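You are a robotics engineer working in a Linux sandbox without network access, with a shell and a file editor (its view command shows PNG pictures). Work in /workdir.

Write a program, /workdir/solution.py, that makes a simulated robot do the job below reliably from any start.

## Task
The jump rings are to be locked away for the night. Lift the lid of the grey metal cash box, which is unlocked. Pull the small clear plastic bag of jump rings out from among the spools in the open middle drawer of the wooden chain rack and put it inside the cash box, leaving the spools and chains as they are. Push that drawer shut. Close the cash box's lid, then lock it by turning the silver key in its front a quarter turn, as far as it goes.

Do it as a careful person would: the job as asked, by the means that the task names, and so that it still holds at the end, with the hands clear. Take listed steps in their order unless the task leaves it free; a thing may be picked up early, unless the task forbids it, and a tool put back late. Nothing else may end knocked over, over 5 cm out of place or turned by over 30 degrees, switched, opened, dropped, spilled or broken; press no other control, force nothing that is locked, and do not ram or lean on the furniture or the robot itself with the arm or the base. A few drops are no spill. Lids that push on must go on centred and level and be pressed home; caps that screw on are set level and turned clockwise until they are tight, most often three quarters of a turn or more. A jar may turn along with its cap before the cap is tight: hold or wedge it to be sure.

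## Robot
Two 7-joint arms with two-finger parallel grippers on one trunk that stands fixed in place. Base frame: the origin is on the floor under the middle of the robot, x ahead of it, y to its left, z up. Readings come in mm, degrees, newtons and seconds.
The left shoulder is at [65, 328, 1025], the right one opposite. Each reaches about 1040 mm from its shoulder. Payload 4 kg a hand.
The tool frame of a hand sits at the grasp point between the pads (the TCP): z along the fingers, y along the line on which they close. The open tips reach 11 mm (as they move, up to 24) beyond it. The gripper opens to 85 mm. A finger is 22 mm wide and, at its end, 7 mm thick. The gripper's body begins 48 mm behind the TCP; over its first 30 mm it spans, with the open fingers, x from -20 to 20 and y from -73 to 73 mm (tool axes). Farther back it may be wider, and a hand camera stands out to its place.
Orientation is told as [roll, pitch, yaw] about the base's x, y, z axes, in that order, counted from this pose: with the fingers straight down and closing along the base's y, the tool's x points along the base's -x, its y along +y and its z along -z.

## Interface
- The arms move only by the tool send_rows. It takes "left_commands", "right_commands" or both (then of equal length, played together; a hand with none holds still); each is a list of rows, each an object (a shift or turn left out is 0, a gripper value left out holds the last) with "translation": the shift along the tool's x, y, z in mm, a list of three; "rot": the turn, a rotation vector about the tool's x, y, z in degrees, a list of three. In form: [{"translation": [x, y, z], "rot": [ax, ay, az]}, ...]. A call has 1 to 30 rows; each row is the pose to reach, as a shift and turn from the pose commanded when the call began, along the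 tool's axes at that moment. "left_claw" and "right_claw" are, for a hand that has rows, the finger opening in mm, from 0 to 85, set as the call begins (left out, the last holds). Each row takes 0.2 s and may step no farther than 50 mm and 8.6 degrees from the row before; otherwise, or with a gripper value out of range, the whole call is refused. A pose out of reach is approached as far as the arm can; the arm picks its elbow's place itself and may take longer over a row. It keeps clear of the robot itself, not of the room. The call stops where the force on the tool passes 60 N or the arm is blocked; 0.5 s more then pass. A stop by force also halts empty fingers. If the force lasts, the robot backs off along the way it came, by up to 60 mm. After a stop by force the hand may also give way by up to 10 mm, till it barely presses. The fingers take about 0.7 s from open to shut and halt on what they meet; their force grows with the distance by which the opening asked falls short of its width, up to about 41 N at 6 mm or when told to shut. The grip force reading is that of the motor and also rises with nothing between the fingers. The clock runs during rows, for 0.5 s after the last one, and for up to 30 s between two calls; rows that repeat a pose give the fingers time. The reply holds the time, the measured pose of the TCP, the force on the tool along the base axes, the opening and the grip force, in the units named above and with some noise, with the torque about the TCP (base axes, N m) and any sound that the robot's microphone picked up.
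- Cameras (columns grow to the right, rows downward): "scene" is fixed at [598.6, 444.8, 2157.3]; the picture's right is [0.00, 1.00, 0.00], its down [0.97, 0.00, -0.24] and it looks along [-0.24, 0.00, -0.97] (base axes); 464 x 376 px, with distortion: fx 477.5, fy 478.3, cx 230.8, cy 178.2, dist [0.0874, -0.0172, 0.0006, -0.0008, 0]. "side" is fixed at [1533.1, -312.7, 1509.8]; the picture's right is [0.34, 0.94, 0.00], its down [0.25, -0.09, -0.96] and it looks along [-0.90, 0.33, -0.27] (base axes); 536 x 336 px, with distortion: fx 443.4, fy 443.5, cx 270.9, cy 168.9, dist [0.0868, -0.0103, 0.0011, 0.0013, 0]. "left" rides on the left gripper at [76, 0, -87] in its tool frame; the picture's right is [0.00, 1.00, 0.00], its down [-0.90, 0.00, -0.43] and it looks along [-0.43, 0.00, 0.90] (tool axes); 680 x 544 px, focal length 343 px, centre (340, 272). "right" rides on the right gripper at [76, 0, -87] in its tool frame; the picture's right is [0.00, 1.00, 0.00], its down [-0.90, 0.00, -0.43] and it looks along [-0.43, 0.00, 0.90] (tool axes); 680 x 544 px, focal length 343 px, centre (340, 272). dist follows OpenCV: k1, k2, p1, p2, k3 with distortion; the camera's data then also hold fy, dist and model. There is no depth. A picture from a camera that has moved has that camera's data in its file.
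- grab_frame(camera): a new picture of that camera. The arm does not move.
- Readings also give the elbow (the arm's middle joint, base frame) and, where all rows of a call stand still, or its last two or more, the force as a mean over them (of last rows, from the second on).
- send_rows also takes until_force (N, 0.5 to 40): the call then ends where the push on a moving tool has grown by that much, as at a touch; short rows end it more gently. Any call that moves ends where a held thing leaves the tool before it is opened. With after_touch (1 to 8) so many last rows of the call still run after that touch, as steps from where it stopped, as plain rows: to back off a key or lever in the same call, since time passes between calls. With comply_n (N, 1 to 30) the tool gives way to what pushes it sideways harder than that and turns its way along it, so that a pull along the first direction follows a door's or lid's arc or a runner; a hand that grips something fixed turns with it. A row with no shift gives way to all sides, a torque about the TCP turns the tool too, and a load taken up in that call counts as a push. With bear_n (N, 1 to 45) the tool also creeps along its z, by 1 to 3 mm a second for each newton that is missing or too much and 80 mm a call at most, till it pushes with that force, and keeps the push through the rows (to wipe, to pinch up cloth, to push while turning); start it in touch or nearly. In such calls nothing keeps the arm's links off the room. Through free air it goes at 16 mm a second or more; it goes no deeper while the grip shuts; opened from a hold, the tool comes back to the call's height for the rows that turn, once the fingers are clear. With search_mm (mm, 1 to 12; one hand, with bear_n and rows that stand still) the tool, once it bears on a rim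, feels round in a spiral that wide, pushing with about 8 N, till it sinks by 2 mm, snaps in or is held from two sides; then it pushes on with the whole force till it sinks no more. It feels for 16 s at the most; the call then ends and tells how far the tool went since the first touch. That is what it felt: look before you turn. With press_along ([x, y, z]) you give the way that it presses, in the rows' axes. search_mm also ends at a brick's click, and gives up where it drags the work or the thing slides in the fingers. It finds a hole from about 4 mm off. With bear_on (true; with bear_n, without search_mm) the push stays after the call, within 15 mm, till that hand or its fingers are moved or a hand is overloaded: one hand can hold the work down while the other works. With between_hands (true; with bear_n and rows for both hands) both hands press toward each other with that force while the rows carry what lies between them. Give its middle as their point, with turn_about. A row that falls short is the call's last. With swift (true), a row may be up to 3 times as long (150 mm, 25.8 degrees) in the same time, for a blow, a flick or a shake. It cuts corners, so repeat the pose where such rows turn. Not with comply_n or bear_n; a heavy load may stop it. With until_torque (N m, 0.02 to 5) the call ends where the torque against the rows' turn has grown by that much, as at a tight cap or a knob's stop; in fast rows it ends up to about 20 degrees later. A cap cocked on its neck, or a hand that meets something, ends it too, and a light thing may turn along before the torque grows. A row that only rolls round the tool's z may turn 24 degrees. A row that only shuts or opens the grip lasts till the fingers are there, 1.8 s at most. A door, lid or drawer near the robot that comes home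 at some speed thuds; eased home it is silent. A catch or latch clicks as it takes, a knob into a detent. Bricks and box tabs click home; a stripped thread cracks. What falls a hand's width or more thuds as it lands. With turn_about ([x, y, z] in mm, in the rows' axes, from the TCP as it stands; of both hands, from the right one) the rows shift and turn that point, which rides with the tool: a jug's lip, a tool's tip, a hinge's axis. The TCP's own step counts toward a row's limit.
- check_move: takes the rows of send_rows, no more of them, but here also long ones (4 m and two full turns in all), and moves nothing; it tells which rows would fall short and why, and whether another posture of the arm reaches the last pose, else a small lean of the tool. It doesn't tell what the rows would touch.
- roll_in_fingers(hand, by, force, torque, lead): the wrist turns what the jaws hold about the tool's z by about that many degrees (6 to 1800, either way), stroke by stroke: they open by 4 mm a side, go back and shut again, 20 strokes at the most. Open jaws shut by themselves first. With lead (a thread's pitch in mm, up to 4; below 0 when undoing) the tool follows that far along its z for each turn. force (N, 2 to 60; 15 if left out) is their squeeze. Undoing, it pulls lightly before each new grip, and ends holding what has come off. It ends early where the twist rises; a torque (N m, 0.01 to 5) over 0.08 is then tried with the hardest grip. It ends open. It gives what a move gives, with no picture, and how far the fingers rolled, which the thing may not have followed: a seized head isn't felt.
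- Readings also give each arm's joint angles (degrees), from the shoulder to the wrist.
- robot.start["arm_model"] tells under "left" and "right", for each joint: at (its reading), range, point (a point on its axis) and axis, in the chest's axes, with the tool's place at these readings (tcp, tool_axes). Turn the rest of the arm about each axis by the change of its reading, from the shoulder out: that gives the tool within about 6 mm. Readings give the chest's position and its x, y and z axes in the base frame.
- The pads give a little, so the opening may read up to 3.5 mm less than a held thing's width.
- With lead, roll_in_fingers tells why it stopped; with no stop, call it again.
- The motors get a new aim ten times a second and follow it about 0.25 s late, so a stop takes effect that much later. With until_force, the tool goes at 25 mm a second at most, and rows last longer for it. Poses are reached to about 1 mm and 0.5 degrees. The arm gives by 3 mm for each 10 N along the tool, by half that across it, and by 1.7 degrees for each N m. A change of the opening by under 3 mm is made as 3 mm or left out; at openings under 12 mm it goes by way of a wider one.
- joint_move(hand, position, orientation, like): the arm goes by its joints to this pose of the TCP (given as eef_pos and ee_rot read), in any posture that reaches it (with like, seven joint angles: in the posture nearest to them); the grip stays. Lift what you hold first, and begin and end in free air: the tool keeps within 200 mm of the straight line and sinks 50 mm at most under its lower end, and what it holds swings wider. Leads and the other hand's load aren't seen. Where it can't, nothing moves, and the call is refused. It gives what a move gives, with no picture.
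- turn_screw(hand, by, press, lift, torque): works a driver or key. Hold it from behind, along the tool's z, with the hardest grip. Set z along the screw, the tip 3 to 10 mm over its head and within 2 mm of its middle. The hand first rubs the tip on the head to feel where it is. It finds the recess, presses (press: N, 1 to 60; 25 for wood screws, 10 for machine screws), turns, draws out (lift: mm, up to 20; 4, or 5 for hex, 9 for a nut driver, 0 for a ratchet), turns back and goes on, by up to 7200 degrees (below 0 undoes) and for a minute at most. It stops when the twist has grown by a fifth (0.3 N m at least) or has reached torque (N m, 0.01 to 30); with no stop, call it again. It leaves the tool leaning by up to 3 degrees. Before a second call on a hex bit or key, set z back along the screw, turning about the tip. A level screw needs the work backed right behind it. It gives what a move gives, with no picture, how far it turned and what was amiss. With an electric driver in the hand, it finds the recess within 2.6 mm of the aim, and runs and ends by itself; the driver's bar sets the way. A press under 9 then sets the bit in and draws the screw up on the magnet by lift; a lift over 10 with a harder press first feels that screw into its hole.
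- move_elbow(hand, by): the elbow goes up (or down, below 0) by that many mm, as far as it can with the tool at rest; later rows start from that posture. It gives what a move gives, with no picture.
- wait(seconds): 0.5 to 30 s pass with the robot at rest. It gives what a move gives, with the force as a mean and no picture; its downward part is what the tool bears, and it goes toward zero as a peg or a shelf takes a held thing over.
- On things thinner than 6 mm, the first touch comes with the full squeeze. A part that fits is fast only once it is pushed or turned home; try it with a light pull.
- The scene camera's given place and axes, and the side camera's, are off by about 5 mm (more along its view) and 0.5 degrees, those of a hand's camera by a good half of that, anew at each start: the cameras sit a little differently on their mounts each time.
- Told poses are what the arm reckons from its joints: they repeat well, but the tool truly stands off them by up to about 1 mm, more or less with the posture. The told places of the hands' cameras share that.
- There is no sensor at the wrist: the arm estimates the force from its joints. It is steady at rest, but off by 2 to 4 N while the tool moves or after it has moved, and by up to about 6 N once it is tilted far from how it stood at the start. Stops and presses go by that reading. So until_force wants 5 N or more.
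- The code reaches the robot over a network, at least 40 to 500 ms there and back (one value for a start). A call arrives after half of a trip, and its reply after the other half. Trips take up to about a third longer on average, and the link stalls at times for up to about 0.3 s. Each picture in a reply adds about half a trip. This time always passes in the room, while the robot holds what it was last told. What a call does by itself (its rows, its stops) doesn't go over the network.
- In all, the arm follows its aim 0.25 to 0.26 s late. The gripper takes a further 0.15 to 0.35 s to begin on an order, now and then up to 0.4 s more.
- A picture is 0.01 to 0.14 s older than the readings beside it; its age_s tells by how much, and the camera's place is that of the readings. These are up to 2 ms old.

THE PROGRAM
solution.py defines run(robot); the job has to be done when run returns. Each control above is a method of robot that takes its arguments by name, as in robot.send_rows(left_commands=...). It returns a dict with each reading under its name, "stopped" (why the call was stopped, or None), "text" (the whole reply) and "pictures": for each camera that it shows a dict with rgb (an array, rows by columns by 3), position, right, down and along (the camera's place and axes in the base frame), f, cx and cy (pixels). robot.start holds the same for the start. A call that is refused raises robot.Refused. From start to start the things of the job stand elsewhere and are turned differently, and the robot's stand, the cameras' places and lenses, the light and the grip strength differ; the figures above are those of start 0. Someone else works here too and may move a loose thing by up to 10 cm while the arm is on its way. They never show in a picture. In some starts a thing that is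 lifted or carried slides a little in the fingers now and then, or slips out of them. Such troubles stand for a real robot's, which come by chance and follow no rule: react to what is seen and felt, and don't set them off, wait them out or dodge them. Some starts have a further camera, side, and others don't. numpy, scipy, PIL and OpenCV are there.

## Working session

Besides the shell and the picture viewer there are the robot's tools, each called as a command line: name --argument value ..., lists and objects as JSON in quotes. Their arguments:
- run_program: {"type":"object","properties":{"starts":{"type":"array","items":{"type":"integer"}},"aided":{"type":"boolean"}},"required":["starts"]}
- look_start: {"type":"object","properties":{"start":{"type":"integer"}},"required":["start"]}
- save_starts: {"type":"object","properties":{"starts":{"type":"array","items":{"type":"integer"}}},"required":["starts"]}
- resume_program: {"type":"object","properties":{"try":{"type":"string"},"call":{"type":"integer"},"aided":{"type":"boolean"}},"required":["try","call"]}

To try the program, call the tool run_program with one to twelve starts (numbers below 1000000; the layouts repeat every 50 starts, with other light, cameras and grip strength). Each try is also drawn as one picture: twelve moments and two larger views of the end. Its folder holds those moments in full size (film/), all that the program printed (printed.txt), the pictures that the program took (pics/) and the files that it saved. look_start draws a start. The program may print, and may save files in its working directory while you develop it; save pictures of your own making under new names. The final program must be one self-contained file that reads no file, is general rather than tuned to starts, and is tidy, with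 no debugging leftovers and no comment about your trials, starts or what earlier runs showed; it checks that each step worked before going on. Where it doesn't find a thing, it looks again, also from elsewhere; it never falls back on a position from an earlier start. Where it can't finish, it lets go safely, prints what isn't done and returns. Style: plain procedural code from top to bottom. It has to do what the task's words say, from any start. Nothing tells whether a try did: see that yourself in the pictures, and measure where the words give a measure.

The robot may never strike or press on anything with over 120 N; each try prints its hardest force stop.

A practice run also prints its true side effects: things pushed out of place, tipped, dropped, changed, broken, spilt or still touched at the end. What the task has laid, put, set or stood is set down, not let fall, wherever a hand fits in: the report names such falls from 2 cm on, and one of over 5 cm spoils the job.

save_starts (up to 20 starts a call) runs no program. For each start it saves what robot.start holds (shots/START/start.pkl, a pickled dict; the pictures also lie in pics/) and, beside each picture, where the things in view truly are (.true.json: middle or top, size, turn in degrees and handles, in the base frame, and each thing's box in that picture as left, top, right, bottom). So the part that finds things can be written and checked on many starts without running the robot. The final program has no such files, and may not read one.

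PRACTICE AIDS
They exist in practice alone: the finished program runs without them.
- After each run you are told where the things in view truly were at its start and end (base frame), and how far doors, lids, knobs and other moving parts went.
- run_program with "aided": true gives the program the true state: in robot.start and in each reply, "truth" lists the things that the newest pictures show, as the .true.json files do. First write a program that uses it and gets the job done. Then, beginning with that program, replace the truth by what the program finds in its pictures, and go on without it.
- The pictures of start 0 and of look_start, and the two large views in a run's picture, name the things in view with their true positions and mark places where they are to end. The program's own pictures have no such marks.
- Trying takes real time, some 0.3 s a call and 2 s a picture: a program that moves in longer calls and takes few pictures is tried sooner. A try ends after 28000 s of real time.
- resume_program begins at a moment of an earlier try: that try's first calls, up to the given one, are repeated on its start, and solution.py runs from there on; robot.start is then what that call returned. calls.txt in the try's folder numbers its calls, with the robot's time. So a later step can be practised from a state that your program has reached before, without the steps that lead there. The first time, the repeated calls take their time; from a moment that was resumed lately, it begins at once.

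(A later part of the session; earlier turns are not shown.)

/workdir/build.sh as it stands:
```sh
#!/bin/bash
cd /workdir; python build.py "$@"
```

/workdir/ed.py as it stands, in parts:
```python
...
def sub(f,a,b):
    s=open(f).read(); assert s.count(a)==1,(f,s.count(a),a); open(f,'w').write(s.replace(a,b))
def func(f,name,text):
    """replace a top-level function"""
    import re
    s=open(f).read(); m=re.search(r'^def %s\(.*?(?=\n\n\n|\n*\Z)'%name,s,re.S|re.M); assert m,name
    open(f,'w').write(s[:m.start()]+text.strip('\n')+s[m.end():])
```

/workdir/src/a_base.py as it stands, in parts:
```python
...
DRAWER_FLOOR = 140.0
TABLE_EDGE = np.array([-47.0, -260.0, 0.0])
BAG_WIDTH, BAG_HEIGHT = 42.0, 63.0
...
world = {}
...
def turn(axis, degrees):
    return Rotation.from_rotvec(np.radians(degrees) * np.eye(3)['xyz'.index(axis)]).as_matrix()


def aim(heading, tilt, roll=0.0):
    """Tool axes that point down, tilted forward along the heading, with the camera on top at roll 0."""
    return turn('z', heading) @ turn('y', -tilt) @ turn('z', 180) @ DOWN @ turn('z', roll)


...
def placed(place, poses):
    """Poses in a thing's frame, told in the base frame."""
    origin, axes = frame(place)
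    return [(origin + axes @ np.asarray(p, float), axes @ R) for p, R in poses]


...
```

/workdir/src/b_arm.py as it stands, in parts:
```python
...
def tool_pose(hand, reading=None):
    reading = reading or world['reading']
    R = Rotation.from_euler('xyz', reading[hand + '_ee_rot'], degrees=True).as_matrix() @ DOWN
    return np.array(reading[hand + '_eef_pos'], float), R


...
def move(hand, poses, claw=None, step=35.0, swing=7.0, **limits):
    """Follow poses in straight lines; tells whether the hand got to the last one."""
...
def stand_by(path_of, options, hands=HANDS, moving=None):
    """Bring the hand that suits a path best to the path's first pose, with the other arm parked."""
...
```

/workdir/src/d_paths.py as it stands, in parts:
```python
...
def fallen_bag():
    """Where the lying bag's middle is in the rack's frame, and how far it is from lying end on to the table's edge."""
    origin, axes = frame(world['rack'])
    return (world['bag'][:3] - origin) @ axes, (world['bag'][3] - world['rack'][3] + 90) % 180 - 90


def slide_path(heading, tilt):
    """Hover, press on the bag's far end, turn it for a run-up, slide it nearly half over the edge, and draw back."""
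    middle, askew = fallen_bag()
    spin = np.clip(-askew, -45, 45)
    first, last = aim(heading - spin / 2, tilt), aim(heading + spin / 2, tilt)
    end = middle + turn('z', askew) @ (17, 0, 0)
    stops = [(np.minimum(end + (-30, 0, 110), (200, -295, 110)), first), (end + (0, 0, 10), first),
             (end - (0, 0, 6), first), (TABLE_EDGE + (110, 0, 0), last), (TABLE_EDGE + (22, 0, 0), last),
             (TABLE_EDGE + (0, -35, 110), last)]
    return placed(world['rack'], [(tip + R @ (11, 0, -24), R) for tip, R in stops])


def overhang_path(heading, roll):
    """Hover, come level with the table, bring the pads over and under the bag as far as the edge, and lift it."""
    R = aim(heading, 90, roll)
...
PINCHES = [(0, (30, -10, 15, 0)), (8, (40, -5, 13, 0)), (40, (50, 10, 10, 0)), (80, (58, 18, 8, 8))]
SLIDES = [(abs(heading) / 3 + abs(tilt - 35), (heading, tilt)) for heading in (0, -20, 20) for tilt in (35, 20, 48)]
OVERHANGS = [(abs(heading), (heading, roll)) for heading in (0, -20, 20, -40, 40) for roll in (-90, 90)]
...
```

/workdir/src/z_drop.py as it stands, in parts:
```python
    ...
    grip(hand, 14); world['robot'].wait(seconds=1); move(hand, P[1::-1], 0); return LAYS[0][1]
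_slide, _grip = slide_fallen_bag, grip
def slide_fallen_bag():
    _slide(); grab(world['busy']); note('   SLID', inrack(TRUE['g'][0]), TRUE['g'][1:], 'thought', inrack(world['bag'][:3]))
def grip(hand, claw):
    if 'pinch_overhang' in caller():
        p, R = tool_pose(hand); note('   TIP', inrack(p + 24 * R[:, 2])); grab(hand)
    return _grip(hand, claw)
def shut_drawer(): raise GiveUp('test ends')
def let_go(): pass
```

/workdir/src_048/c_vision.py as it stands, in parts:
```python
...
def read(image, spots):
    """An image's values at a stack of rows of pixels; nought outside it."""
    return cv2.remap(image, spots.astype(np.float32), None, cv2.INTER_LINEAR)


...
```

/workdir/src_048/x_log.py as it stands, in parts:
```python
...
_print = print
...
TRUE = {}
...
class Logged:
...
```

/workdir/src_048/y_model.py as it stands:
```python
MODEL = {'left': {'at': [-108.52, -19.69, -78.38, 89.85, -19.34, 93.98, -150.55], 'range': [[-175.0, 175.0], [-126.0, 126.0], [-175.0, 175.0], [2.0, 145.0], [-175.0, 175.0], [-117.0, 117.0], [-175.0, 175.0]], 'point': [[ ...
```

resume_program --try "050_start242" --call 57 --aided true

```text
start 242: the program ran to its end; ended at 400 s after 131 calls; force stops 1, the hardest at 60 N; side effects: none; picture: runs/058_start242/film.png
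truly, at the start (base frame, mm): cash box lid middle [722.0, -330.0, 1016.0], turned to -0.0 degrees (shut 0.0, open 105.0); small bag of jump rings middle [660.0, 300.0, 1111.0], turned 31.0 degrees; middle chain drawer middle [621.0, 259.0, 1106.0], slid to 125.0 (shut 0.0, open 125.0); cash box key middle [632.0, -327.0, 969.0], turned to 90.0 degrees (shut 0.0, open 90.0); gold ring chain middle [580.0, 354.0, 1125.0]; gold figaro chain middle [580.0, 273.0, 1125.0]; left looped gold chain middle [582.0, 318.0, 1062.0]; green bead chain middle [579.0, 155.0, 1123.0]; gold cable chain spool middle [646.0, 341.0, 1102.0], turned -90.0 degrees; gold rolo chain spool middle [645.0, 307.0, 1102.0], turned -90.0 degrees; gold ring chain spool middle [650.0, 373.0, 1102.0], turned -90.0 degrees; green enamel chain spool middle [646.0, 271.0, 1102.0], turned -90.0 degrees; gold bar chain spool middle [644.0, 410.0, 1102.0], turned -90.0 degrees; red enamel chain spool middle [646.0, 202.0, 1109.0], turned -90.0 degrees; gold wheat chain spool middle [678.0, 325.0, 1102.0], turned -90.0 degrees; short empty spool middle [677.0, 357.0, 1093.0], turned -90.0 degrees
truly, at the end (base frame, mm): cash box lid middle [855.0, -327.0, 1075.0], turned to 105.0 degrees (shut 0.0, open 105.0); small bag of jump rings middle [594.0, -17.0, 941.0], turned 90.0 degrees; cash box top [731.0, -329.0, 943.0], turned -89.0 degrees; middle chain drawer middle [621.0, 259.0, 1106.0], slid to 125.0 (shut 0.0, open 125.0); cash box key middle [633.0, -327.0, 969.0], turned to 90.0 degrees (shut 0.0, open 90.0); garnet bead chain spool middle [645.0, 129.0, 1102.0], turned -90.0 degrees; pink bead chain spool middle [680.0, 147.0, 1102.0], turned -90.0 degrees; tagged empty spool middle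 [678.0, 182.0, 1102.0], turned -90.0 degrees; red enamel chain spool middle [646.0, 202.0, 1109.0], turned -90.0 degrees; rose gold cable chain spool middle [749.0, 163.0, 976.0], turned -90.0 degrees; silver oval chain middle [683.0, 232.0, 997.0]; empty spool middle [678.0, 216.0, 1102.0], turned -90.0 degrees; looped rose gold chain middle [749.0, 116.0, 1172.0]; gold paperclip chain spool middle [679.0, 254.0, 1102.0], turned -90.0 degrees; gold figaro chain middle [580.0, 273.0, 1125.0]; green enamel chain spool middle [646.0, 271.0, 1102.0], turned -90.0 degrees
truly, parts that move: cash box lid turns from 0 (shut) to 105 (open) degrees: -0 at the start, -0 to 105 on the way, 105 at the end; middle chain drawer slides from 0 (shut) to 125 (open) mm: 125 at the start, 125 to 125 on the way, 125 at the end; cash box key turns from 0 (shut) to 90 (open) degrees: 90 at the start, 90 to 90 on the way, 90 at the end
8 False [  65. -266.  -45.] 0 7.9
8 False [  59. -273.   -3.] 0 8.5
9 bear [ -31. -276.    0.] 0 9.2
9 bear [  -9. -285.  -16.] 0 -0.1
9 bear [ -25. -273.   -7.] 0 6.9
9 bear [  -7. -278.   -7.] 0 8.5
9 bear [  -8. -277.  -10.] 0 6.9
9 bear [  -8. -277.  -10.] 0 10.8
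9 bear [ -24. -275.   -4.] 0 8.1
14 bear [  -9. -279.  -13.] 0 12.1
14 bear [ -11. -277.  -17.] 0 11.5
14 bear [ -11. -272.  -17.] 0 11.6
14 bear [ -11. -275.  -17.] 0 13.8
14 bear [ -11. -276.  -17.] 0 13.0
8 swift [ -21. -274.   -5.] 8.9 8.2
8 swift [ -24. -274.   -7.] 7.6 7.9
8 swift [  -6. -277.   -5.] 9.9 7.9
8 swift [  -9. -278.  -12.] 7.1 7.2
8 swift [  -6. -277.   -5.] 8.1 6.1
8 swift [ -27. -276.    1.] 5.5 7.2
8 swift [  -5. -278.   -4.] 6.4 6.3
8 swift [ -27. -276.    0.] 8.6 7.4
```

```bash
cd /workdir && grep "\['" runs/058_start242/log.txt | grep -v "as was asked" | cut -c1-250; cat > src/z_test.py <<'E'

def run(robot):
    robot = Logged(robot)
    world.update(robot=robot, reading=robot.start, model=MODEL, mount={'left': np.zeros(3)})
    hand = 'left'; o = np.array([621., 259, 940]); rng = np.random.default_rng(1)
    def at(x, y, z, h=0): R = aim(h, 25, 90); return (o + (x, y, z) + R @ (0, 7 * np.sign(R[2, 1]), -24), R)
    def bag():
        for cam in ('left', 'scene', 'right'):
            TRUE.pop('g', 0); robot.grab_frame(camera=cam)
            if 'g' in TRUE: return np.r_[(TRUE['g'][0] - o)[:2], (TRUE['g'][1] + 180) % 180 - 90]
    def touch(x, y, h=0):
        move(hand, [at(x, y, 20, h), at(x, y, 6, h)], 0); move(hand, [at(x, y, -6, h)], step=1.5, until_force=6)
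        p, R = tool_pose(hand); return p, R, p[2] - at(0, 0, 0)[0][2]
    def up():
        p, Q = tool_pose(hand); move(hand, [(p + (0, 0, 14), Q), (p + (-30, 0, 50), Q)], step=10); return bag()
    def drag(b, spin):
        h = -spin / 2
        p, R, z = touch(*b[:2] + (turn('z', b[2]) @ (17, 0, 0))[:2], h)
        way = (40, 90, 40, 90, 35) if abs(spin) > 12 else (35, 35)
        move(hand, [(p, R)] * 3 + [at(u, -275, z, k) for u, k in zip(way, np.linspace(h, -h, len(way)))], step=15, swing=4, bear_n=8, press_along=(-R[2]).tolist())
        return up()
    def push(b, step):
        p, R, z = touch(b[0] + 42, b[1])
        move(hand, [(p, R)] * 3 + [at(14, b[1], z)], step=step, bear_n=7, press_along=(-R[2]).tolist()); F = world['reading']['left_contact_force']
        c = up(); _print(step, b, c, F); return c
    b = np.array([-14, -265., -89])
    move(hand, [at(-40, -290, 110)])
    for spin in (45, 45): b = drag(b, spin)
    for step in (2, 2, 2, 2, 5, 5, 5, 5, 12, 12, 12, 12):
        b = push(b, step); b = drag(b, -b[2] + rng.uniform(-11, 11))
E
./build.sh src/x_log.py src/y_model.py src/z_test.py | grep -v unused
```

```text
 20 s l t208 [638.1 -17.4 964.6] F [-1.8 -0.3  0.6] w 0.0 q [33 40 -9 70 27 53 38] ['stops so far: 1, the hardest at 60 N', 'stopped in row 7 (left hand): the force on the tool passed its limit at 60 N (the readings are from after the stop); the comm
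 21 s l t210 [540.4 -15.9 955.9] F [-0.6  2.3 -0.1] w 0.0 q [41 31 -6 88 30 46 26] ['stops so far: 1, the hardest at 60 N']
 22 s l t212 [ 510.   -16.7 1006.2] F [ 0.4 -0.1  0. ] w 0.0 q [42 26 -8 87 28 53 27] ['stops so far: 1, the hardest at 60 N']
 24 s l t214 [624.7 -30.2 970.1] F [-0.5 -0.3  0.5] w 0.0 q [ 32  38 -12  72  26  51  46] ['stops so far: 1, the hardest at 60 N']
 25 s l t216 [625.  -31.1 964.2] F [-1.7  0.1  5.9] w 0.0 q [ 32  39 -11  72  26  50  45] ['stops so far: 1, the hardest at 60 N']
 26 s l t220 [692.6 -16.7 963.4] F [ 2.4 -0.8  7.2] w 0.8 q [34 48 -6 54 25 61 36] ['stops so far: 1, the hardest at 60 N']
 27 s l t222 [594.8 -16.9 963.4] F [ 2.1 -1.8  6.9] w 0.8 q [40 37 -4 76 28 53 25] ['stops so far: 1, the hardest at 60 N']
 28 s l t224 [ 563.2  -16.2 1007.5] F [ 0.9 -0.5 -1.7] w 0.0 q [41 32 -6 75 26 60 26] ['stops so far: 1, the hardest at 60 N']
 30 s l t226 [609.7 -15.7 970.6] F [ 0.4  0.5 -0.1] w 0.0 q [34 36 -9 75 26 51 40] ['stops so far: 1, the hardest at 60 N']
 32 s l t230 [691.2 -17.  963.4] F [-2.6 -0.5  8. ] w 0.0 q [32 47 -8 55 24 60 41] ['stops so far: 1, the hardest at 60 N']
 33 s l t232 [597.6 -16.6 963.2] F [ 3.5 -0.3  8.5] w 1.6 q [38 36 -6 77 28 51 30] ['stops so far: 1, the hardest at 60 N']
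 34 s l t234 [ 563.7  -15.7 1006. ] F [-0.1 -0.9 -1.6] w 0.0 q [39 31 -7 77 26 58 30] ['stops so far: 1, the hardest at 60 N']
 36 s l t236 [627.9 -21.1 970.4] F [-1.8 -1.   0.4] w 0.0 q [ 33  39 -10  71  26  53  42] ['stops so far: 1, the hardest at 60 N']
 38 s l t240 [690.5 -17.1 963.4] F [-3.8  0.6  7.9] w 0.0 q [32 47 -7 56 25 59 41] ['stops so far: 1, the hardest at 60 N']
 39 s l t242 [595.9 -16.8 963.4] F [ 3.7 -1.4  6.9] w 1.2 q [38 36 -5 77 28 51 30] ['stops so far: 1, the hardest at 60 N']
 40 s l t244 [ 563.   -16.8 1007.6] F [-1.7 -0.7  0.2] w 0.0 q [40 31 -7 77 26 58 30] ['stops so far: 1, the hardest at 60 N']
 42 s l t245 [626.8 -21.2 970.5] F [-1.2  0.8  1.4] w 0.0 q [ 33  38 -10  72  26  52  43] ['stops so far: 1, the hardest at 60 N']
 43 s l t247 [625.5 -20.4 964. ] F [-1.9  0.   6. ] w 0.0 q [ 32  38 -10  73  26  50  43] ['stops so far: 1, the hardest at 60 N']
 44 s l t250 [691.  -16.6 963.6] F [-3.8 -0.7  7.6] w 0.0 q [33 47 -6 55 24 60 40] ['stops so far: 1, the hardest at 60 N']
 45 s l t252 [597.6 -17.3 963.2] F [ 3.1 -1.7 10.8] w 1.6 q [39 36 -5 77 28 52 29] ['stops so far: 1, the hardest at 60 N']
 46 s l t254 [ 564.3  -16.5 1005.9] F [ 1.   0.1 -0.8] w 0.0 q [40 32 -6 76 26 58 29] ['stops so far: 1, the hardest at 60 N']
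 48 s l t255 [626.4 -21.1 969.9] F [-1.   0.7  1.2] w 0.0 q [ 33  38 -10  72  25  52  43] ['stops so far: 1, the hardest at 60 N']
 50 s l t260 [690.1 -17.9 963.4] F [-2.7 -1.   9.3] w 0.0 q [33 47 -6 55 24 60 40] ['stops so far: 1, the hardest at 60 N']
 51 s l t262 [593.5 -18.1 963.5] F [-0.3  0.   8.1] w 0.8 q [39 36 -5 77 27 52 29] ['stops so far: 1, the hardest at 60 N']
 52 s l t264 [ 562.7  -17.3 1008.7] F [-0.5 -0.3 -0.1] w 0.0 q [40 32 -6 76 26 59 30] ['stops so far: 1, the hardest at 60 N']
 54 s l t265 [610.8 -16.9 969.9] F [-0.5  0.4  0.6] w 0.0 q [35 37 -8 75 26 51 38] ['stops so far: 1, the hardest at 60 N']
 56 s l t270 [691.  -16.7 963.5] F [-3.   1.1  7.2] w 0.0 q [32 47 -8 56 24 60 43] ['stops so far: 1, the hardest at 60 N']
 57 s l t271 [600.2 -16.2 962.8] F [ 7.4 -0.9 12.1] w 2.4 q [38 36 -5 78 27 50 32] ['stops so far: 1, the hardest at 60 N']
 58 s l t273 [ 564.2  -16.2 1000.4] F [-0.3 -0.6 -1. ] w 0.0 q [39 32 -7 78 26 56 32] ['stops so far: 1, the hardest at 60 N']
 60 s l t275 [625.8 -23.4 971.3] F [-0.5  0.5  0.5] w 0.0 q [ 32  38 -10  72  25  51  45] ['stops so far: 1, the hardest at 60 N']
 61 s l t277 [624.3 -23.2 963.7] F [-1.   1.7  5.4] w 0.0 q [ 33  38 -10  74  26  49  44] ['stops so far: 1, the hardest at 60 N']
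 62 s l t282 [693.2 -16.  963.6] F [ 2.  -1.   5.8] w 0.8 q [33 48 -6 54 24 61 38] ['stops so far: 1, the hardest at 60 N']
 63 s l t284 [599.3 -16.7 962.8] F [ 7.9 -1.8 11.5] w 2.4 q [40 37 -4 76 27 52 27] ['stops so far: 1, the hardest at 60 N']
 64 s l t286 [ 564.3  -16.2 1000.8] F [ 0.5 -0.6  0.1] w 0.0 q [41 32 -5 76 26 58 28] ['stops so far: 1, the hardest at 60 N']
 66 s l t287 [622.2 -22.7 970.9] F [-1.4 -0.2 -0.6] w 0.0 q [ 32  37 -11  74  25  50  46] ['stops so far: 1, the hardest at 60 N']
 68 s l t294 [693.1 -16.1 963.5] F [1.7 0.2 5.7] w 0.8 q [34 48 -5 54 24 62 36] ['stops so far: 1, the hardest at 60 N']
 69 s l t296 [597.7 -17.9 963. ] F [ 6.4 -2.8 11.6] w 2.0 q [40 37 -3 76 27 52 25] ['stops so far: 1, the hardest at 60 N']
 70 s l t298 [ 564.4  -16.1 1002. ] F [-0.2  0.1  0.3] w 0.0 q [41 32 -4 76 26 59 26] ['stops so far: 1, the hardest at 60 N']
 72 s l t299 [622.9 -17.7 970.4] F [-0.7  1.   1. ] w 0.0 q [ 31  37 -11  74  25  50  47] ['stops so far: 1, the hardest at 60 N']
 74 s l t306 [691.9 -16.2 963.6] F [ 0.8 -1.5  5.9] w 0.8 q [34 48 -5 54 24 62 37] ['stops so far: 1, the hardest at 60 N']
 75 s l t308 [599.1 -17.8 962.8] F [ 6.1 -1.6 13.8] w 2.4 q [40 37 -3 76 27 53 26] ['stops so far: 1, the hardest at 60 N']
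 76 s l t310 [ 563.7  -17.4 1000.3] F [-0.4  0.8 -0.6] w 0.0 q [42 33 -4 76 26 59 26] ['stops so far: 1, the hardest at 60 N']
 78 s l t312 [622.8 -20.4 971. ] F [-0.5  0.7  1.1] w 0.0 q [ 32  37 -10  73  25  50  47] ['stops so far: 1, the hardest at 60 N']
 79 s l t314 [622.5 -20.4 963.6] F [-2.6  0.8  4.7] w 0.0 q [ 31  37 -10  75  25  48  47] ['stops so far: 1, the hardest at 60 N']
 80 s l t318 [692.7 -16.5 963.4] F [1.8 0.4 7.7] w 0.8 q [34 48 -4 53 24 62 37] ['stops so far: 1, the hardest at 60 N']
 81 s l t320 [598.6 -17.1 962.9] F [ 6.7 -2.4 13. ] w 2.4 q [41 37 -2 76 27 53 26] ['stops so far: 1, the hardest at 60 N']
 82 s l t322 [ 564.3  -17.6 1001.9] F [-1.1 -0.4  1.6] w 0.0 q [42 33 -4 75 26 59 26] ['stops so far: 1, the hardest at 60 N']
 84 s l t324 [622.6 -20.4 971.7] F [-0.8 -0.2 -0.5] w 0.0 q [ 32  37 -10  74  24  50  47] ['stops so far: 1, the hardest at 60 N']
 86 s l t331 [693.1 -17.1 963.5] F [ 1.1 -0.9  8.9] w 0.8 q [34 48 -4 53 24 62 37] ['stops so far: 1, the hardest at 60 N']
 87 s l t332 [595.  -17.6 963.5] F [ 1.1 -2.2  8.2] w 0.8 q [41 37 -3 75 26 54 26] ['stops so far: 1, the hardest at 60 N']
 88 s l t334 [ 562.9  -17.4 1006.5] F [ 0.1  0.3 -1.8] w 0.0 q [42 32 -4 75 26 60 26] ['stops so far: 1, the hardest at 60 N']
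 90 s l t335 [614.3 -16.  971.7] F [-0.3 -0.1 -0.4] w 0.0 q [34 37 -7 74 25 52 40] ['stops so far: 1, the hardest at 60 N']
 92 s l t340 [690.9 -17.1 963.6] F [-3.1 -1.1  7.6] w 0.0 q [32 47 -7 56 24 59 43] ['stops so far: 1, the hardest at 60 N']
 93 s l t341 [594.1 -16.5 963.4] F [ 1.  -1.6  7.9] w 0.8 q [38 36 -5 77 26 51 32] ['stops so far: 1, the hardest at 60 N']
 94 s l t343 [ 563.4  -17.1 1008.6] F [ 0.5 -0.6 -0.8] w 0.0 q [40 31 -6 77 25 57 32] ['stops so far: 1, the hardest at 60 N']
 96 s l t345 [610.5 -16.1 970.8] F [-0.7  0.7  0.2] w 0.0 q [34 36 -8 75 25 51 40] ['stops so far: 1, the hardest at 60 N']
 98 s l t350 [690.4 -16.6 963.7] F [-2.4  1.7  9.9] w 0.0 q [32 47 -6 56 23 59 42] ['stops so far: 1, the hardest at 60 N']
 99 s l t351 [596.2 -15.7 963.1] F [ 2.8 -0.4  7.9] w 1.6 q [38 36 -5 77 26 51 31] ['stops so far: 1, the hardest at 60 N']
100 s l t353 [ 563.4  -16.2 1006.4] F [0. 0. 1.] w 0.0 q [40 31 -6 77 25 57 31] ['stops so far: 1, the hardest at 60 N']
102 s l t354 [628.8 -19.2 970.1] F [-1.1 -0.3 -0.1] w 0.0 q [34 39 -8 71 25 52 41] ['stops so far: 1, the hardest at 60 N']
104 s l t359 [690.8 -16.9 964. ] F [-4.5 -0.5  7.1] w 0.0 q [32 47 -7 56 24 59 43] ['stops so far: 1, the hardest at 60 N']
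105 s l t360 [595.9 -16.8 963.4] F [ 2.5 -1.8  7.2] w 1.2 q [38 36 -5 77 27 51 32] ['stops so far: 1, the hardest at 60 N']
106 s l t362 [ 563.9  -16.4 1008.8] F [-0.2 -1.4 -1.3] w 0.0 q [40 31 -6 77 25 57 32] ['stops so far: 1, the hardest at 60 N']
108 s l t364 [625.3 -22.3 970.8] F [ 0.4 -0.5  0.8] w 0.0 q [33 38 -9 72 24 51 44] ['stops so far: 1, the hardest at 60 N']
110 s l t369 [690.7 -17.2 963.6] F [-2.2 -0.3  8.1] w 0.0 q [33 47 -5 55 23 60 39] ['stops so far: 1, the hardest at 60 N']
111 s l t370 [596.1 -16.8 963.3] F [ 2.9 -1.6  6.1] w 0.8 q [40 36 -4 76 26 52 28] ['stops so far: 1, the hardest at 60 N']
112 s l t372 [ 563.7  -16.6 1008.5] F [ 0.3  0.4 -1.1] w 0.0 q [41 32 -5 76 25 59 29] ['stops so far: 1, the hardest at 60 N']
114 s l t373 [628.9 -19.2 969.5] F [-0.5 -0.6 -0.4] w 0.0 q [34 39 -8 70 25 53 41] ['stops so far: 1, the hardest at 60 N']
116 s l t378 [690.7 -17.2 963.8] F [-1.8 -0.2  5.5] w 0.0 q [32 47 -7 56 23 59 43] ['stops so far: 1, the hardest at 60 N']
117 s l t379 [593.8 -17.3 963.5] F [ 1.9 -1.1  7.2] w 0.4 q [38 36 -5 78 26 51 32] ['stops so far: 1, the hardest at 60 N']
118 s l t381 [ 562.6  -17.  1007.4] F [ 1.  -0.7  0. ] w 0.0 q [39 31 -6 77 25 57 32] ['stops so far: 1, the hardest at 60 N']
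120 s l t382 [607.9 -16.7 971.6] F [0.5 0.2 0.3] w 0.0 q [36 36 -6 74 26 52 36] ['stops so far: 1, the hardest at 60 N']
122 s l t388 [691.2 -16.3 963.6] F [-2.4 -0.8  6.4] w 0.0 q [31 46 -8 58 24 57 45] ['stops so far: 1, the hardest at 60 N']
123 s l t389 [595.8 -16.  963.5] F [ 4.2 -1.3  6.3] w 1.2 q [37 35 -6 79 27 49 35] ['stops so far: 1, the hardest at 60 N']
124 s l t391 [ 563.6  -15.9 1008.4] F [-0.6 -0.4 -0.1] w 0.0 q [38 30 -8 78 25 55 35] ['stops so far: 1, the hardest at 60 N']
126 s l t392 [629.3 -19.8 970. ] F [-1.4 -0.7  0.2] w 0.0 q [34 39 -8 71 25 53 40] ['stops so far: 1, the hardest at 60 N']
127 s l t394 [629.6 -20.1 964.2] F [-2.3 -0.3  6.5] w 0.0 q [34 39 -8 71 26 52 40] ['stops so far: 1, the hardest at 60 N']
128 s l t397 [691.2 -16.5 963.5] F [-3.1 -0.4  8.6] w 0.0 q [32 47 -7 56 24 59 43] ['stops so far: 1, the hardest at 60 N']
129 s l t398 [594.1 -17.1 963.6] F [ 1.9 -1.8  7.4] w 0.4 q [38 36 -6 77 27 51 32] ['stops so far: 1, the hardest at 60 N']
130 s l t400 [ 562.8  -16.5 1008.1] F [-0.1 -0.3  0. ] w 0.0 q [39 31 -7 77 26 57 32] ['stops so far: 1, the hardest at 60 N']
```

resume_program --try "050_start242" --call 57 --aided true

```text
start 242: the program ran to its end; ended at 422 s after 131 calls; force stops 1, the hardest at 60 N; side effects: none; picture: runs/059_start242/film.png
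truly, at the start (base frame, mm): cash box lid middle [722.0, -330.0, 1016.0], turned to -0.0 degrees (shut 0.0, open 105.0); small bag of jump rings middle [660.0, 300.0, 1111.0], turned 31.0 degrees; middle chain drawer middle [621.0, 259.0, 1106.0], slid to 125.0 (shut 0.0, open 125.0); cash box key middle [632.0, -327.0, 969.0], turned to 90.0 degrees (shut 0.0, open 90.0); gold ring chain middle [580.0, 354.0, 1125.0]; gold figaro chain middle [580.0, 273.0, 1125.0]; left looped gold chain middle [582.0, 318.0, 1062.0]; green bead chain middle [579.0, 155.0, 1123.0]; gold cable chain spool middle [646.0, 341.0, 1102.0], turned -90.0 degrees; gold rolo chain spool middle [645.0, 307.0, 1102.0], turned -90.0 degrees; gold ring chain spool middle [650.0, 373.0, 1102.0], turned -90.0 degrees; green enamel chain spool middle [646.0, 271.0, 1102.0], turned -90.0 degrees; gold bar chain spool middle [644.0, 410.0, 1102.0], turned -90.0 degrees; red enamel chain spool middle [646.0, 202.0, 1109.0], turned -90.0 degrees; gold wheat chain spool middle [678.0, 325.0, 1102.0], turned -90.0 degrees; short empty spool middle [677.0, 357.0, 1093.0], turned -90.0 degrees
truly, at the end (base frame, mm): cash box lid middle [855.0, -327.0, 1075.0], turned to 105.0 degrees (shut 0.0, open 105.0); small bag of jump rings middle [657.0, -11.0, 940.0], turned 83.0 degrees; cash box top [731.0, -329.0, 943.0], turned -89.0 degrees; middle chain drawer middle [622.0, 259.0, 1106.0], slid to 123.9 (shut 0.0, open 125.0); cash box key middle [633.0, -327.0, 969.0], turned to 90.0 degrees (shut 0.0, open 90.0); garnet bead chain spool middle [646.0, 129.0, 1102.0], turned -90.0 degrees; pink bead chain middle [581.0, 136.0, 1124.0]; pink bead chain spool middle [681.0, 147.0, 1102.0],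 turned -90.0 degrees; green bead chain middle [580.0, 155.0, 1123.0]; rose gold cable chain spool middle [749.0, 163.0, 976.0], turned -90.0 degrees; tagged empty spool middle [679.0, 182.0, 1102.0], turned -90.0 degrees; blue enamel chain middle [580.0, 175.0, 1124.0]; red enamel chain spool middle [647.0, 202.0, 1109.0], turned -90.0 degrees; looped rose gold chain middle [749.0, 116.0, 1172.0]; empty spool middle [679.0, 216.0, 1102.0], turned -90.0 degrees; large gold paperclip chain middle [740.0, 99.0, 1248.0]
truly, parts that move: cash box lid turns from 0 (shut) to 105 (open) degrees: -0 at the start, -0 to 105 on the way, 105 at the end; middle chain drawer slides from 0 (shut) to 125 (open) mm: 125 at the start, 123.9 to 125 on the way, 123.9 at the end; cash box key turns from 0 (shut) to 90 (open) degrees: 90 at the start, 90 to 90 on the way, 90 at the end
2 [  21. -275.   -2.] [ -19. -271.  -10.] [2.3, -1.0, 6.7]
2 [  18. -276.    0.] [  -6. -275.   -4.] [4.1, -1.0, 5.9]
2 [  22. -277.    9.] [  -5. -276.   -4.] [3.8, 0.7, 7.8]
2 [  16. -271.   -8.] [ -11. -269.  -15.] [2.7, 0.5, 6.9]
5 [  23. -276.    9.] [ -12. -241.  -17.] [3.9, 0.3, 6.0]
5 [  36. -266.  -17.] [ -11. -262.  -17.] [1.8, -1.3, 5.4]
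5 [  29. -272.   -4.] [  -4. -274.   -2.] [2.9, -0.8, 8.0]
5 [  17. -277.    7.] [ -11. -267.  -16.] [3.8, -0.2, 7.7]
12 [  30. -272.   -7.] [ -19. -273.   -6.] [1.2, -0.4, 6.2]
12 [  20. -274.    1.] [ -10. -266.  -15.] [2.6, -0.2, 6.1]
12 [  20. -270.  -11.] [ -20. -272.  -10.] [1.5, -0.1, 7.0]
12 [  35. -276.    0.] [ -11. -268.  -16.] [0.8, -0.1, 7.8]
```

```bash
cd /workdir && cat > _e.py <<'E'
exec(open('ed.py').read())
sub(A,"np.array([-47.0, -260.0, 0.0])","np.array([-47.0, -265.0, 0.0])")
func(D,'slide_path','''
def slide_path(heading, tilt):
    """Hover, press on the bag's far end, turn it while sliding it to and fro, slide it over the edge, and draw back."""
    middle, askew = fallen_bag()
    spin = np.clip(-askew, -45, 45)
    end = middle + turn('z', askew) @ (17, 0, 0)
    axes = [aim(heading + spin * k, tilt) for k in np.linspace(-0.5, 0.5, 6)]
    leaning = turn('x', np.clip(0.6 * (end[1] + 295), 0, 25) * (end[0] > 40)) @ axes[0]
    stops = [(np.minimum(end + (-30, 0, 110), (200, -300, 110)), leaning)]
    stops += [(end + (0, 0, z), leaning) for z in (12, -6)]
    stops += [(TABLE_EDGE + (x, 0, 0), R) for x, R in zip((70, 110) * 3, axes)]
    stops += [(TABLE_EDGE + offset, axes[-1]) for offset in ((22, 0, 0), (0, -35, 110))]
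    return placed(world['rack'], [(tip + R @ (11, 0, -24), R) for tip, R in stops])
''')
func(E,'slide_fallen_bag','''
def slide_fallen_bag():
    """Turn the bag under the finger tips or, once it lies end on, slide it briskly across the trim of the table."""
    hand, option = stand_by(slide_path, SLIDES)
    path = slide_path(*option)
    if move(hand, path[1:2], 14, until_force=10):
        move(hand, path[2:3], step=1.5, until_force=6)
        p, R = tool_pose(hand)
        *turning, edge = [(q + (0, 0, p[2] - path[2][0][2] - 6), Q) for q, Q in path[3:-1]]
        move(hand, [(p, R)] * 3 + turning, step=15, swing=4, bear_n=7, press_along=(-R[2]).tolist())
        q, Q = tool_pose(hand)
        if abs(fallen_bag()[1]) < 20:
            move(hand, [(q, Q)] * 5 + [(np.r_[edge[0][:2], q[2]], Q)], step=46, bear_n=5, press_along=(-Q[2]).tolist())
            world['bag'] = np.r_[placed(world['rack'], [(TABLE_EDGE + (12, 0, 0), Q)])[0][0], world['rack'][3]]
    p, R = tool_pose(hand)
    move(hand, [(p + (0, 0, 12), R), path[-1]], step=15)
''')
sub(E,"""        *turning, edge = [(q + (0, 0, p[2] - path[2][0][2] - 6), Q) for q, Q in path[3:-1]]
        move(hand, [(p, R)] * 3 + turning, step=15,""","""        move(hand, [(p, R)] * 3 + path[3:-2], step=15,""")
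sub(E,"(np.r_[edge[0][:2], q[2]], Q)], step=46, bear_n=5, press_along=(-Q[2]).tolist())","(q + path[-2][0] - path[-3][0], Q)], step=46, bear_n=5,\n                 press_along=(-Q[2]).tolist())")
sub(D,"SLIDES = [(abs(heading) / 3 + abs(tilt - 35), (heading, tilt)) for heading in (0, -20, 20) for tilt in (35, 20, 48)]",
 "SLIDES = [(abs(heading - 15) + abs(tilt - 35), (heading, tilt)) for heading in (0, 15, 30) for tilt in (35, 20, 48)]")
E
python _e.py; ./build.sh src/x_log.py src/z_drop.py | grep -v unused; cat > fl3.sh <<'E'
for d in runs/$1_*; do echo == $d $(grep -c "passed its limit" $d/log.txt) $(tail -1 $d/printed.txt | cut -c1-30); sed -n '/FIT flat/,$p' $d/log.txt | grep "FIT flat\|SLID\|TIP\|REFUS\|FIT pale" | python3 -c "
import sys,re
o=[]
for l in sys.stdin:
    n=re.findall(r'-?[\d.]+',l)
    if 'flat' in l: o.append('see(%s %s %s q%s)'%(n[0],n[1],n[3],n[4]))
    elif 'SLID' in l: o.append('slid(%s %s %.0f)'%(n[0],n[1],float(n[3]))) 
    else: o.append(l.split()[0]+n[0] if n else l.split()[0])
print(' '.join(o)[:700])"; done
E
```

```text
(no output)
```

run_program --starts '[237,242,249,243,255]' --aided true

```text
start 237: the program ran to its end; ended at 345 s after 121 calls; force stops 0; side effects: none; picture: runs/060_start237/film.png
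truly, at the start (base frame, mm): cash box lid middle [658.0, -146.0, 1016.0], turned to -0.0 degrees (shut 0.0, open 105.0); small bag of jump rings middle [610.0, 400.0, 1111.0], turned 31.0 degrees; middle chain drawer middle [571.0, 359.0, 1106.0], slid to 125.0 (shut 0.0, open 125.0); cash box key middle [570.0, -165.0, 969.0], turned to 90.0 degrees (shut 0.0, open 90.0); gold rolo chain middle [529.0, 393.0, 1124.0]; blue enamel chain middle [529.0, 275.0, 1124.0]; green bead chain middle [529.0, 255.0, 1123.0]; gold wheat chain middle [530.0, 415.0, 1127.0]; right looped gold chain middle [532.0, 294.0, 1064.0]; left looped gold chain middle [532.0, 418.0, 1062.0]; fine gold chain middle [529.0, 494.0, 1124.0]; green enamel chain spool middle [596.0, 371.0, 1102.0], turned -90.0 degrees; red enamel chain spool middle [596.0, 302.0, 1109.0], turned -90.0 degrees; gold rolo chain spool middle [595.0, 407.0, 1102.0], turned -90.0 degrees; garnet bead chain spool middle [595.0, 229.0, 1102.0], turned -90.0 degrees; gold cable chain spool middle [596.0, 441.0, 1102.0], turned -90.0 degrees
truly, at the end (base frame, mm): cash box lid middle [785.0, -109.0, 1075.0], turned to 105.0 degrees (shut 0.0, open 105.0); small bag of jump rings middle [671.0, -113.0, 943.0], turned 169.0 degrees; cash box top [665.0, -142.0, 943.0], turned -74.0 degrees; middle chain drawer middle [571.0, 359.0, 1106.0], slid to 125.0 (shut 0.0, open 125.0); cash box key middle [570.0, -165.0, 969.0], turned to 90.0 degrees (shut 0.0, open 90.0)
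truly, parts that move: cash box lid turns from 0 (shut) to 105 (open) degrees: -0 at the start, -0 to 105 on the way, 105 at the end; middle chain drawer slides from 0 (shut) to 125 (open) mm: 125 at the start, 125 to 125 on the way, 125 at the end; cash box key turns from 0 (shut) to 90 (open) degrees: 90 at the start, 90 to 90 on the way, 90 at the end; welder power key slides from 0 (shut) to 2 (open) mm: -0 at the start, -0 to -0 on the way, -0 at the end; top chain drawer slides from 0 (shut) to 125 (open) mm: 0 at the start, 0 to 0 on the way, 0 at the end; bottom chain drawer slides from 0 (shut) to 125 (open) mm: 0 at the start, 0 to 0 on the way, 0 at the end
Not done: shut the drawer, close the lid, lock the box (test ends).

start 242: the program ran to its end; ended at 281 s after 106 calls; force stops 0; side effects: none; picture: runs/060_start242/film.png
truly, at the start (base frame, mm): cash box lid middle [722.0, -330.0, 1016.0], turned to -0.0 degrees (shut 0.0, open 105.0); small bag of jump rings middle [660.0, 300.0, 1111.0], turned 31.0 degrees; middle chain drawer middle [621.0, 259.0, 1106.0], slid to 125.0 (shut 0.0, open 125.0); cash box key middle [632.0, -327.0, 969.0], turned to 90.0 degrees (shut 0.0, open 90.0); gold ring chain middle [580.0, 354.0, 1125.0]; gold figaro chain middle [580.0, 273.0, 1125.0]; left looped gold chain middle [582.0, 318.0, 1062.0]; green bead chain middle [579.0, 155.0, 1123.0]; gold cable chain spool middle [646.0, 341.0, 1102.0], turned -90.0 degrees; gold rolo chain spool middle [645.0, 307.0, 1102.0], turned -90.0 degrees; gold ring chain spool middle [650.0, 373.0, 1102.0], turned -90.0 degrees; green enamel chain spool middle [646.0, 271.0, 1102.0], turned -90.0 degrees; gold bar chain spool middle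 [644.0, 410.0, 1102.0], turned -90.0 degrees; red enamel chain spool middle [646.0, 202.0, 1109.0], turned -90.0 degrees; gold wheat chain spool middle [678.0, 325.0, 1102.0], turned -90.0 degrees; short empty spool middle [677.0, 357.0, 1093.0], turned -90.0 degrees
truly, at the end (base frame, mm): cash box lid middle [855.0, -328.0, 1075.0], turned to 105.0 degrees (shut 0.0, open 105.0); small bag of jump rings middle [746.0, -305.0, 943.0], turned -34.0 degrees; cash box top [730.0, -329.0, 943.0], turned -89.0 degrees; middle chain drawer middle [621.0, 259.0, 1106.0], slid to 125.0 (shut 0.0, open 125.0); cash box key middle [632.0, -327.0, 969.0], turned to 90.0 degrees (shut 0.0, open 90.0)
truly, parts that move: cash box lid turns from 0 (shut) to 105 (open) degrees: -0 at the start, -0 to 105 on the way, 105 at the end; middle chain drawer slides from 0 (shut) to 125 (open) mm: 125 at the start, 125 to 125 on the way, 125 at the end; cash box key turns from 0 (shut) to 90 (open) degrees: 90 at the start, 90 to 90 on the way, 90 at the end; welder power key slides from 0 (shut) to 2 (open) mm: -0 at the start, -0 to -0 on the way, -0 at the end; weld energy dial turns from 0 (shut) to 90 (open) degrees: 0 at the start, 0 to 0 on the way, 0 at the end; bottom chain drawer slides from 0 (shut) to 125 (open) mm: 0 at the start, 0 to 0 on the way, 0 at the end
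Not done: shut the drawer, close the lid, lock the box (test ends).

start 249: the program ran to its end; ended at 457 s after 174 calls; force stops 0; side effects: zip bag on the floor; zip bag was dropped, not set down; small bag of jump rings was let fall 90 cm into its place; picture: runs/060_start249/film.png
truly, at the start (base frame, mm): cash box lid middle [696.0, -178.0, 1016.0], turned to -0.0 degrees (shut 0.0, open 105.0); small bag of jump rings middle [610.0, 350.0, 1111.0], turned 31.0 degrees; middle chain drawer middle [571.0, 309.0, 1106.0], slid to 125.0 (shut 0.0, open 125.0); cash box key middle [607.0, -195.0, 969.0], turned to 90.0 degrees (shut 0.0, open 90.0); gold rolo chain middle [529.0, 343.0, 1124.0]; gold figaro chain middle [530.0, 323.0, 1125.0]; gold wheat chain middle [530.0, 365.0, 1127.0]; green enamel chain middle [530.0, 304.0, 1126.0]; gold paperclip chain middle [530.0, 285.0, 1127.0]; gold ring chain middle [530.0, 404.0, 1125.0]; rainbow enamel chain middle [530.0, 265.0, 1127.0]; left looped gold chain middle [532.0, 368.0, 1062.0]; gold bar chain middle [529.0, 423.0, 1124.0]; red enamel chain middle [530.0, 245.0, 1125.0]; right looped gold chain middle [532.0, 244.0, 1064.0]; gold rolo chain spool middle [595.0, 357.0, 1102.0], turned -90.0 degrees
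truly, at the end (base frame, mm): cash box lid middle [825.0, -145.0, 1075.0], turned to 105.0 degrees (shut 0.0, open 105.0); small bag of jump rings middle [263.0, -95.0, 0.0], turned -6.0 degrees; cash box top [704.0, -173.0, 943.0], turned -76.0 degrees; middle chain drawer middle [571.0, 309.0, 1106.0], slid to 124.8 (shut 0.0, open 125.0); cash box key middle [608.0, -192.0, 969.0], turned to 90.0 degrees (shut 0.0, open 90.0)
truly, parts that move: cash box lid turns from 0 (shut) to 105 (open) degrees: -0 at the start, -0 to 105 on the way, 105 at the end; middle chain drawer slides from 0 (shut) to 125 (open) mm: 125 at the start, 124.8 to 125 on the way, 124.8 at the end; cash box key turns from 0 (shut) to 90 (open) degrees: 90 at the start, 90 to 90 on the way, 90 at the end; welder power key slides from 0 (shut) to 2 (open) mm: -0 at the start, -0 to -0 on the way, -0 at the end; top chain drawer slides from 0 (shut) to 125 (open) mm: 0 at the start, 0 to 0 on the way, 0 at the end; bottom chain drawer slides from 0 (shut) to 125 (open) mm: 0 at the start, 0 to 0 on the way, 0 at the end
Not done: put the bag in it, shut the drawer, close the lid, lock the box (the fallen bag does not come off the table).

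start 243: the program ran to its end; ended at 264 s after 93 calls; force stops 0; side effects: none; picture: runs/060_start243/film.png
truly, at the start (base frame, mm): cash box lid middle [660.0, -163.0, 1016.0], turned to -0.0 degrees (shut 0.0, open 105.0); small bag of jump rings middle [610.0, 400.0, 1111.0], turned 31.0 degrees; middle chain drawer middle [571.0, 359.0, 1106.0], slid to 125.0 (shut 0.0, open 125.0); cash box key middle [571.0, -154.0, 969.0], turned to 90.0 degrees (shut 0.0, open 90.0); gold paperclip chain middle [530.0, 335.0, 1127.0]; green enamel chain middle [530.0, 354.0, 1126.0]; rainbow enamel chain middle [530.0, 315.0, 1127.0]; gold figaro chain middle [530.0, 373.0, 1125.0]; red enamel chain middle [530.0, 295.0, 1125.0]; gold rolo chain middle [529.0, 393.0, 1124.0]; blue enamel chain middle [529.0, 275.0, 1124.0]; green bead chain middle [529.0, 255.0, 1123.0]; gold wheat chain middle [530.0, 415.0, 1127.0]; right looped gold chain middle [532.0, 294.0, 1064.0]; pink bead chain middle [529.0, 236.0, 1124.0]; left looped gold chain middle [532.0, 418.0, 1062.0]
truly, at the end (base frame, mm): cash box lid middle [793.0, -170.0, 1075.0], turned to 105.0 degrees (shut 0.0, open 105.0); small bag of jump rings middle [685.0, -130.0, 943.0], turned 136.0 degrees; cash box top [669.0, -162.0, 943.0], turned -93.0 degrees; middle chain drawer middle [571.0, 359.0, 1106.0], slid to 125.0 (shut 0.0, open 125.0); cash box key middle [571.0, -154.0, 969.0], turned to 90.0 degrees (shut 0.0, open 90.0)
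truly, parts that move: cash box lid turns from 0 (shut) to 105 (open) degrees: -0 at the start, -0 to 105 on the way, 105 at the end; middle chain drawer slides from 0 (shut) to 125 (open) mm: 125 at the start, 125 to 125 on the way, 125 at the end; cash box key turns from 0 (shut) to 90 (open) degrees: 90 at the start, 90 to 90 on the way, 90 at the end; welder power key slides from 0 (shut) to 2 (open) mm: -0 at the start, -0 to -0 on the way, -0 at the end; weld energy dial turns from 0 (shut) to 90 (open) degrees: 0 at the start, 0 to 0 on the way, 0 at the end; top chain drawer slides from 0 (shut) to 125 (open) mm: 0 at the start, 0 to 0 on the way, 0 at the end; bottom chain drawer slides from 0 (shut) to 125 (open) mm: 0 at the start, 0 to 0 on the way, 0 at the end
Not done: shut the drawer, close the lid, lock the box (test ends).

start 255: the program ran to its end; ended at 236 s after 88 calls; force stops 0; side effects: none; picture: runs/060_start255/film.png
truly, at the start (base frame, mm): cash box lid middle [717.0, -237.0, 1016.0], turned to -0.0 degrees (shut 0.0, open 105.0); small bag of jump rings middle [660.0, 300.0, 1111.0], turned 31.0 degrees; middle chain drawer middle [621.0, 259.0, 1106.0], slid to 125.0 (shut 0.0, open 125.0); cash box key middle [627.0, -246.0, 969.0], turned to 90.0 degrees (shut 0.0, open 90.0); left looped gold chain middle [582.0, 318.0, 1062.0]; green bead chain middle [579.0, 155.0, 1123.0]; gold cable chain spool middle [646.0, 341.0, 1102.0], turned -90.0 degrees; gold rolo chain spool middle [645.0, 307.0, 1102.0], turned -90.0 degrees; gold ring chain spool middle [650.0, 373.0, 1102.0], turned -90.0 degrees; green enamel chain spool middle [646.0, 271.0, 1102.0], turned -90.0 degrees; gold bar chain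 spool middle [644.0, 410.0, 1102.0], turned -90.0 degrees; red enamel chain spool middle [646.0, 202.0, 1109.0], turned -90.0 degrees; gold wheat chain spool middle [678.0, 325.0, 1102.0], turned -90.0 degrees; short empty spool middle [677.0, 357.0, 1093.0], turned -90.0 degrees; fine gold chain spool middle [675.0, 391.0, 1104.0], turned -90.0 degrees; gold figaro chain spool middle [676.0, 290.0, 1102.0], turned -90.0 degrees
truly, at the end (base frame, mm): cash box lid middle [848.0, -217.0, 1075.0], turned to 105.0 degrees (shut 0.0, open 105.0); small bag of jump rings middle [747.0, -238.0, 943.0], turned 43.0 degrees; cash box top [725.0, -235.0, 943.0], turned -81.0 degrees; middle chain drawer middle [621.0, 259.0, 1106.0], slid to 125.0 (shut 0.0, open 125.0); cash box key middle [627.0, -246.0, 969.0], turned to 90.0 degrees (shut 0.0, open 90.0)
truly, parts that move: cash box lid turns from 0 (shut) to 105 (open) degrees: -0 at the start, -0 to 105 on the way, 105 at the end; middle chain drawer slides from 0 (shut) to 125 (open) mm: 125 at the start, 125 to 125 on the way, 125 at the end; cash box key turns from 0 (shut) to 90 (open) degrees: 90 at the start, 90 to 90 on the way, 90 at the end; welder power key slides from 0 (shut) to 2 (open) mm: -0 at the start, -0 to -0 on the way, -0 at the end; top chain drawer slides from 0 (shut) to 125 (open) mm: 0 at the start, 0 to 0 on the way, 0 at the end; bottom chain drawer slides from 0 (shut) to 125 (open) mm: 0 at the start, 0 to 0 on the way, 0 at the end
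Not done: shut the drawer, close the lid, lock the box (test ends).
```

```bash
cd /workdir && bash fl3.sh 060
```

```text
== runs/060_start237 0 Not done: shut the drawer, clo
see(69. -317. -90 q0.65) slid(52. -251. 31) see(56. -251. -58 q0.68) slid(50. -249. 57) see(54. -249. -33 q0.68) slid(43. -260. 82) see(47. -260. -8 q0.64) slid(-41. -266. 98) see(12. -348. -160 q0.22) see(3. -348. -1 q0.20) REFUSED REFUSED REFUSED TIP-48.9 REFUSED REFUSED FIT2313
== runs/060_start242 0 Not done: shut the drawer, clo
see(53. -346. -122 q0.53) slid(43. -271. -71) see(49. -272. -160 q0.73) slid(-7. -260. -81) see(-1. -261. -170 q0.67) slid(-39. -262. -91) see(-33. -264. -180 q0.44) TIP-49.5 REFUSED REFUSED FIT2248
== runs/060_start243 0 Not done: shut the drawer, clo
see(63. -288. 122 q0.84) slid(48. -262. 72) see(51. -262. 162 q0.75) slid(-31. -264. 85) see(-27. -265. 175 q0.60) TIP-49.6 FIT2207
== runs/060_start249 0 Not done: put the bag in it, s
see(75. -277. -139 q0.65) slid(46. -268. -86) see(46. -268. -176 q0.60) slid(-19. -263. -86) see(-20. -263. -177 q0.62) slid(-34. -266. -85) see(-4. -264. 5 q0.50) slid(-308. -404. -6) see(-12. -393. -16 q-0.20) see(-11. -394. -89 q0.33) REFUSED REFUSED REFUSED TIP-49.1 TIP-49. see(-5. -473. -178 q0.17) see(-11. -449. -168 q0.18) TIP-49. TIP-48.9 see(-6. -473. -177 q0.17) see(6. -463. 128 q0.19) TIP-49.3 TIP-49.1 see(198. -305. 166 q0.18) see(192. -242. 7 q0.18) TIP-49.2 TIP-49. see(-11. -406. 90 q0.39) slid(-307.8 -404. -6) see(-3. -475. -176 q0.19) see(204. -246. -157 q0.20) slid(-307.8 -404. -6) see(-5. -472. 178 q0.19) see(143. -245. -3 q0.19)
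== runs/060_start255 0 Not done: shut the drawer, clo
see(43. -291. 128 q0.84) slid(47. -263. 78) see(52. -264. 169 q0.69) slid(-35. -264. 92) see(-30. -264. -108 q-0.09) see(-31. -265. -36 q-0.08) TIP-49. FIT2186
```

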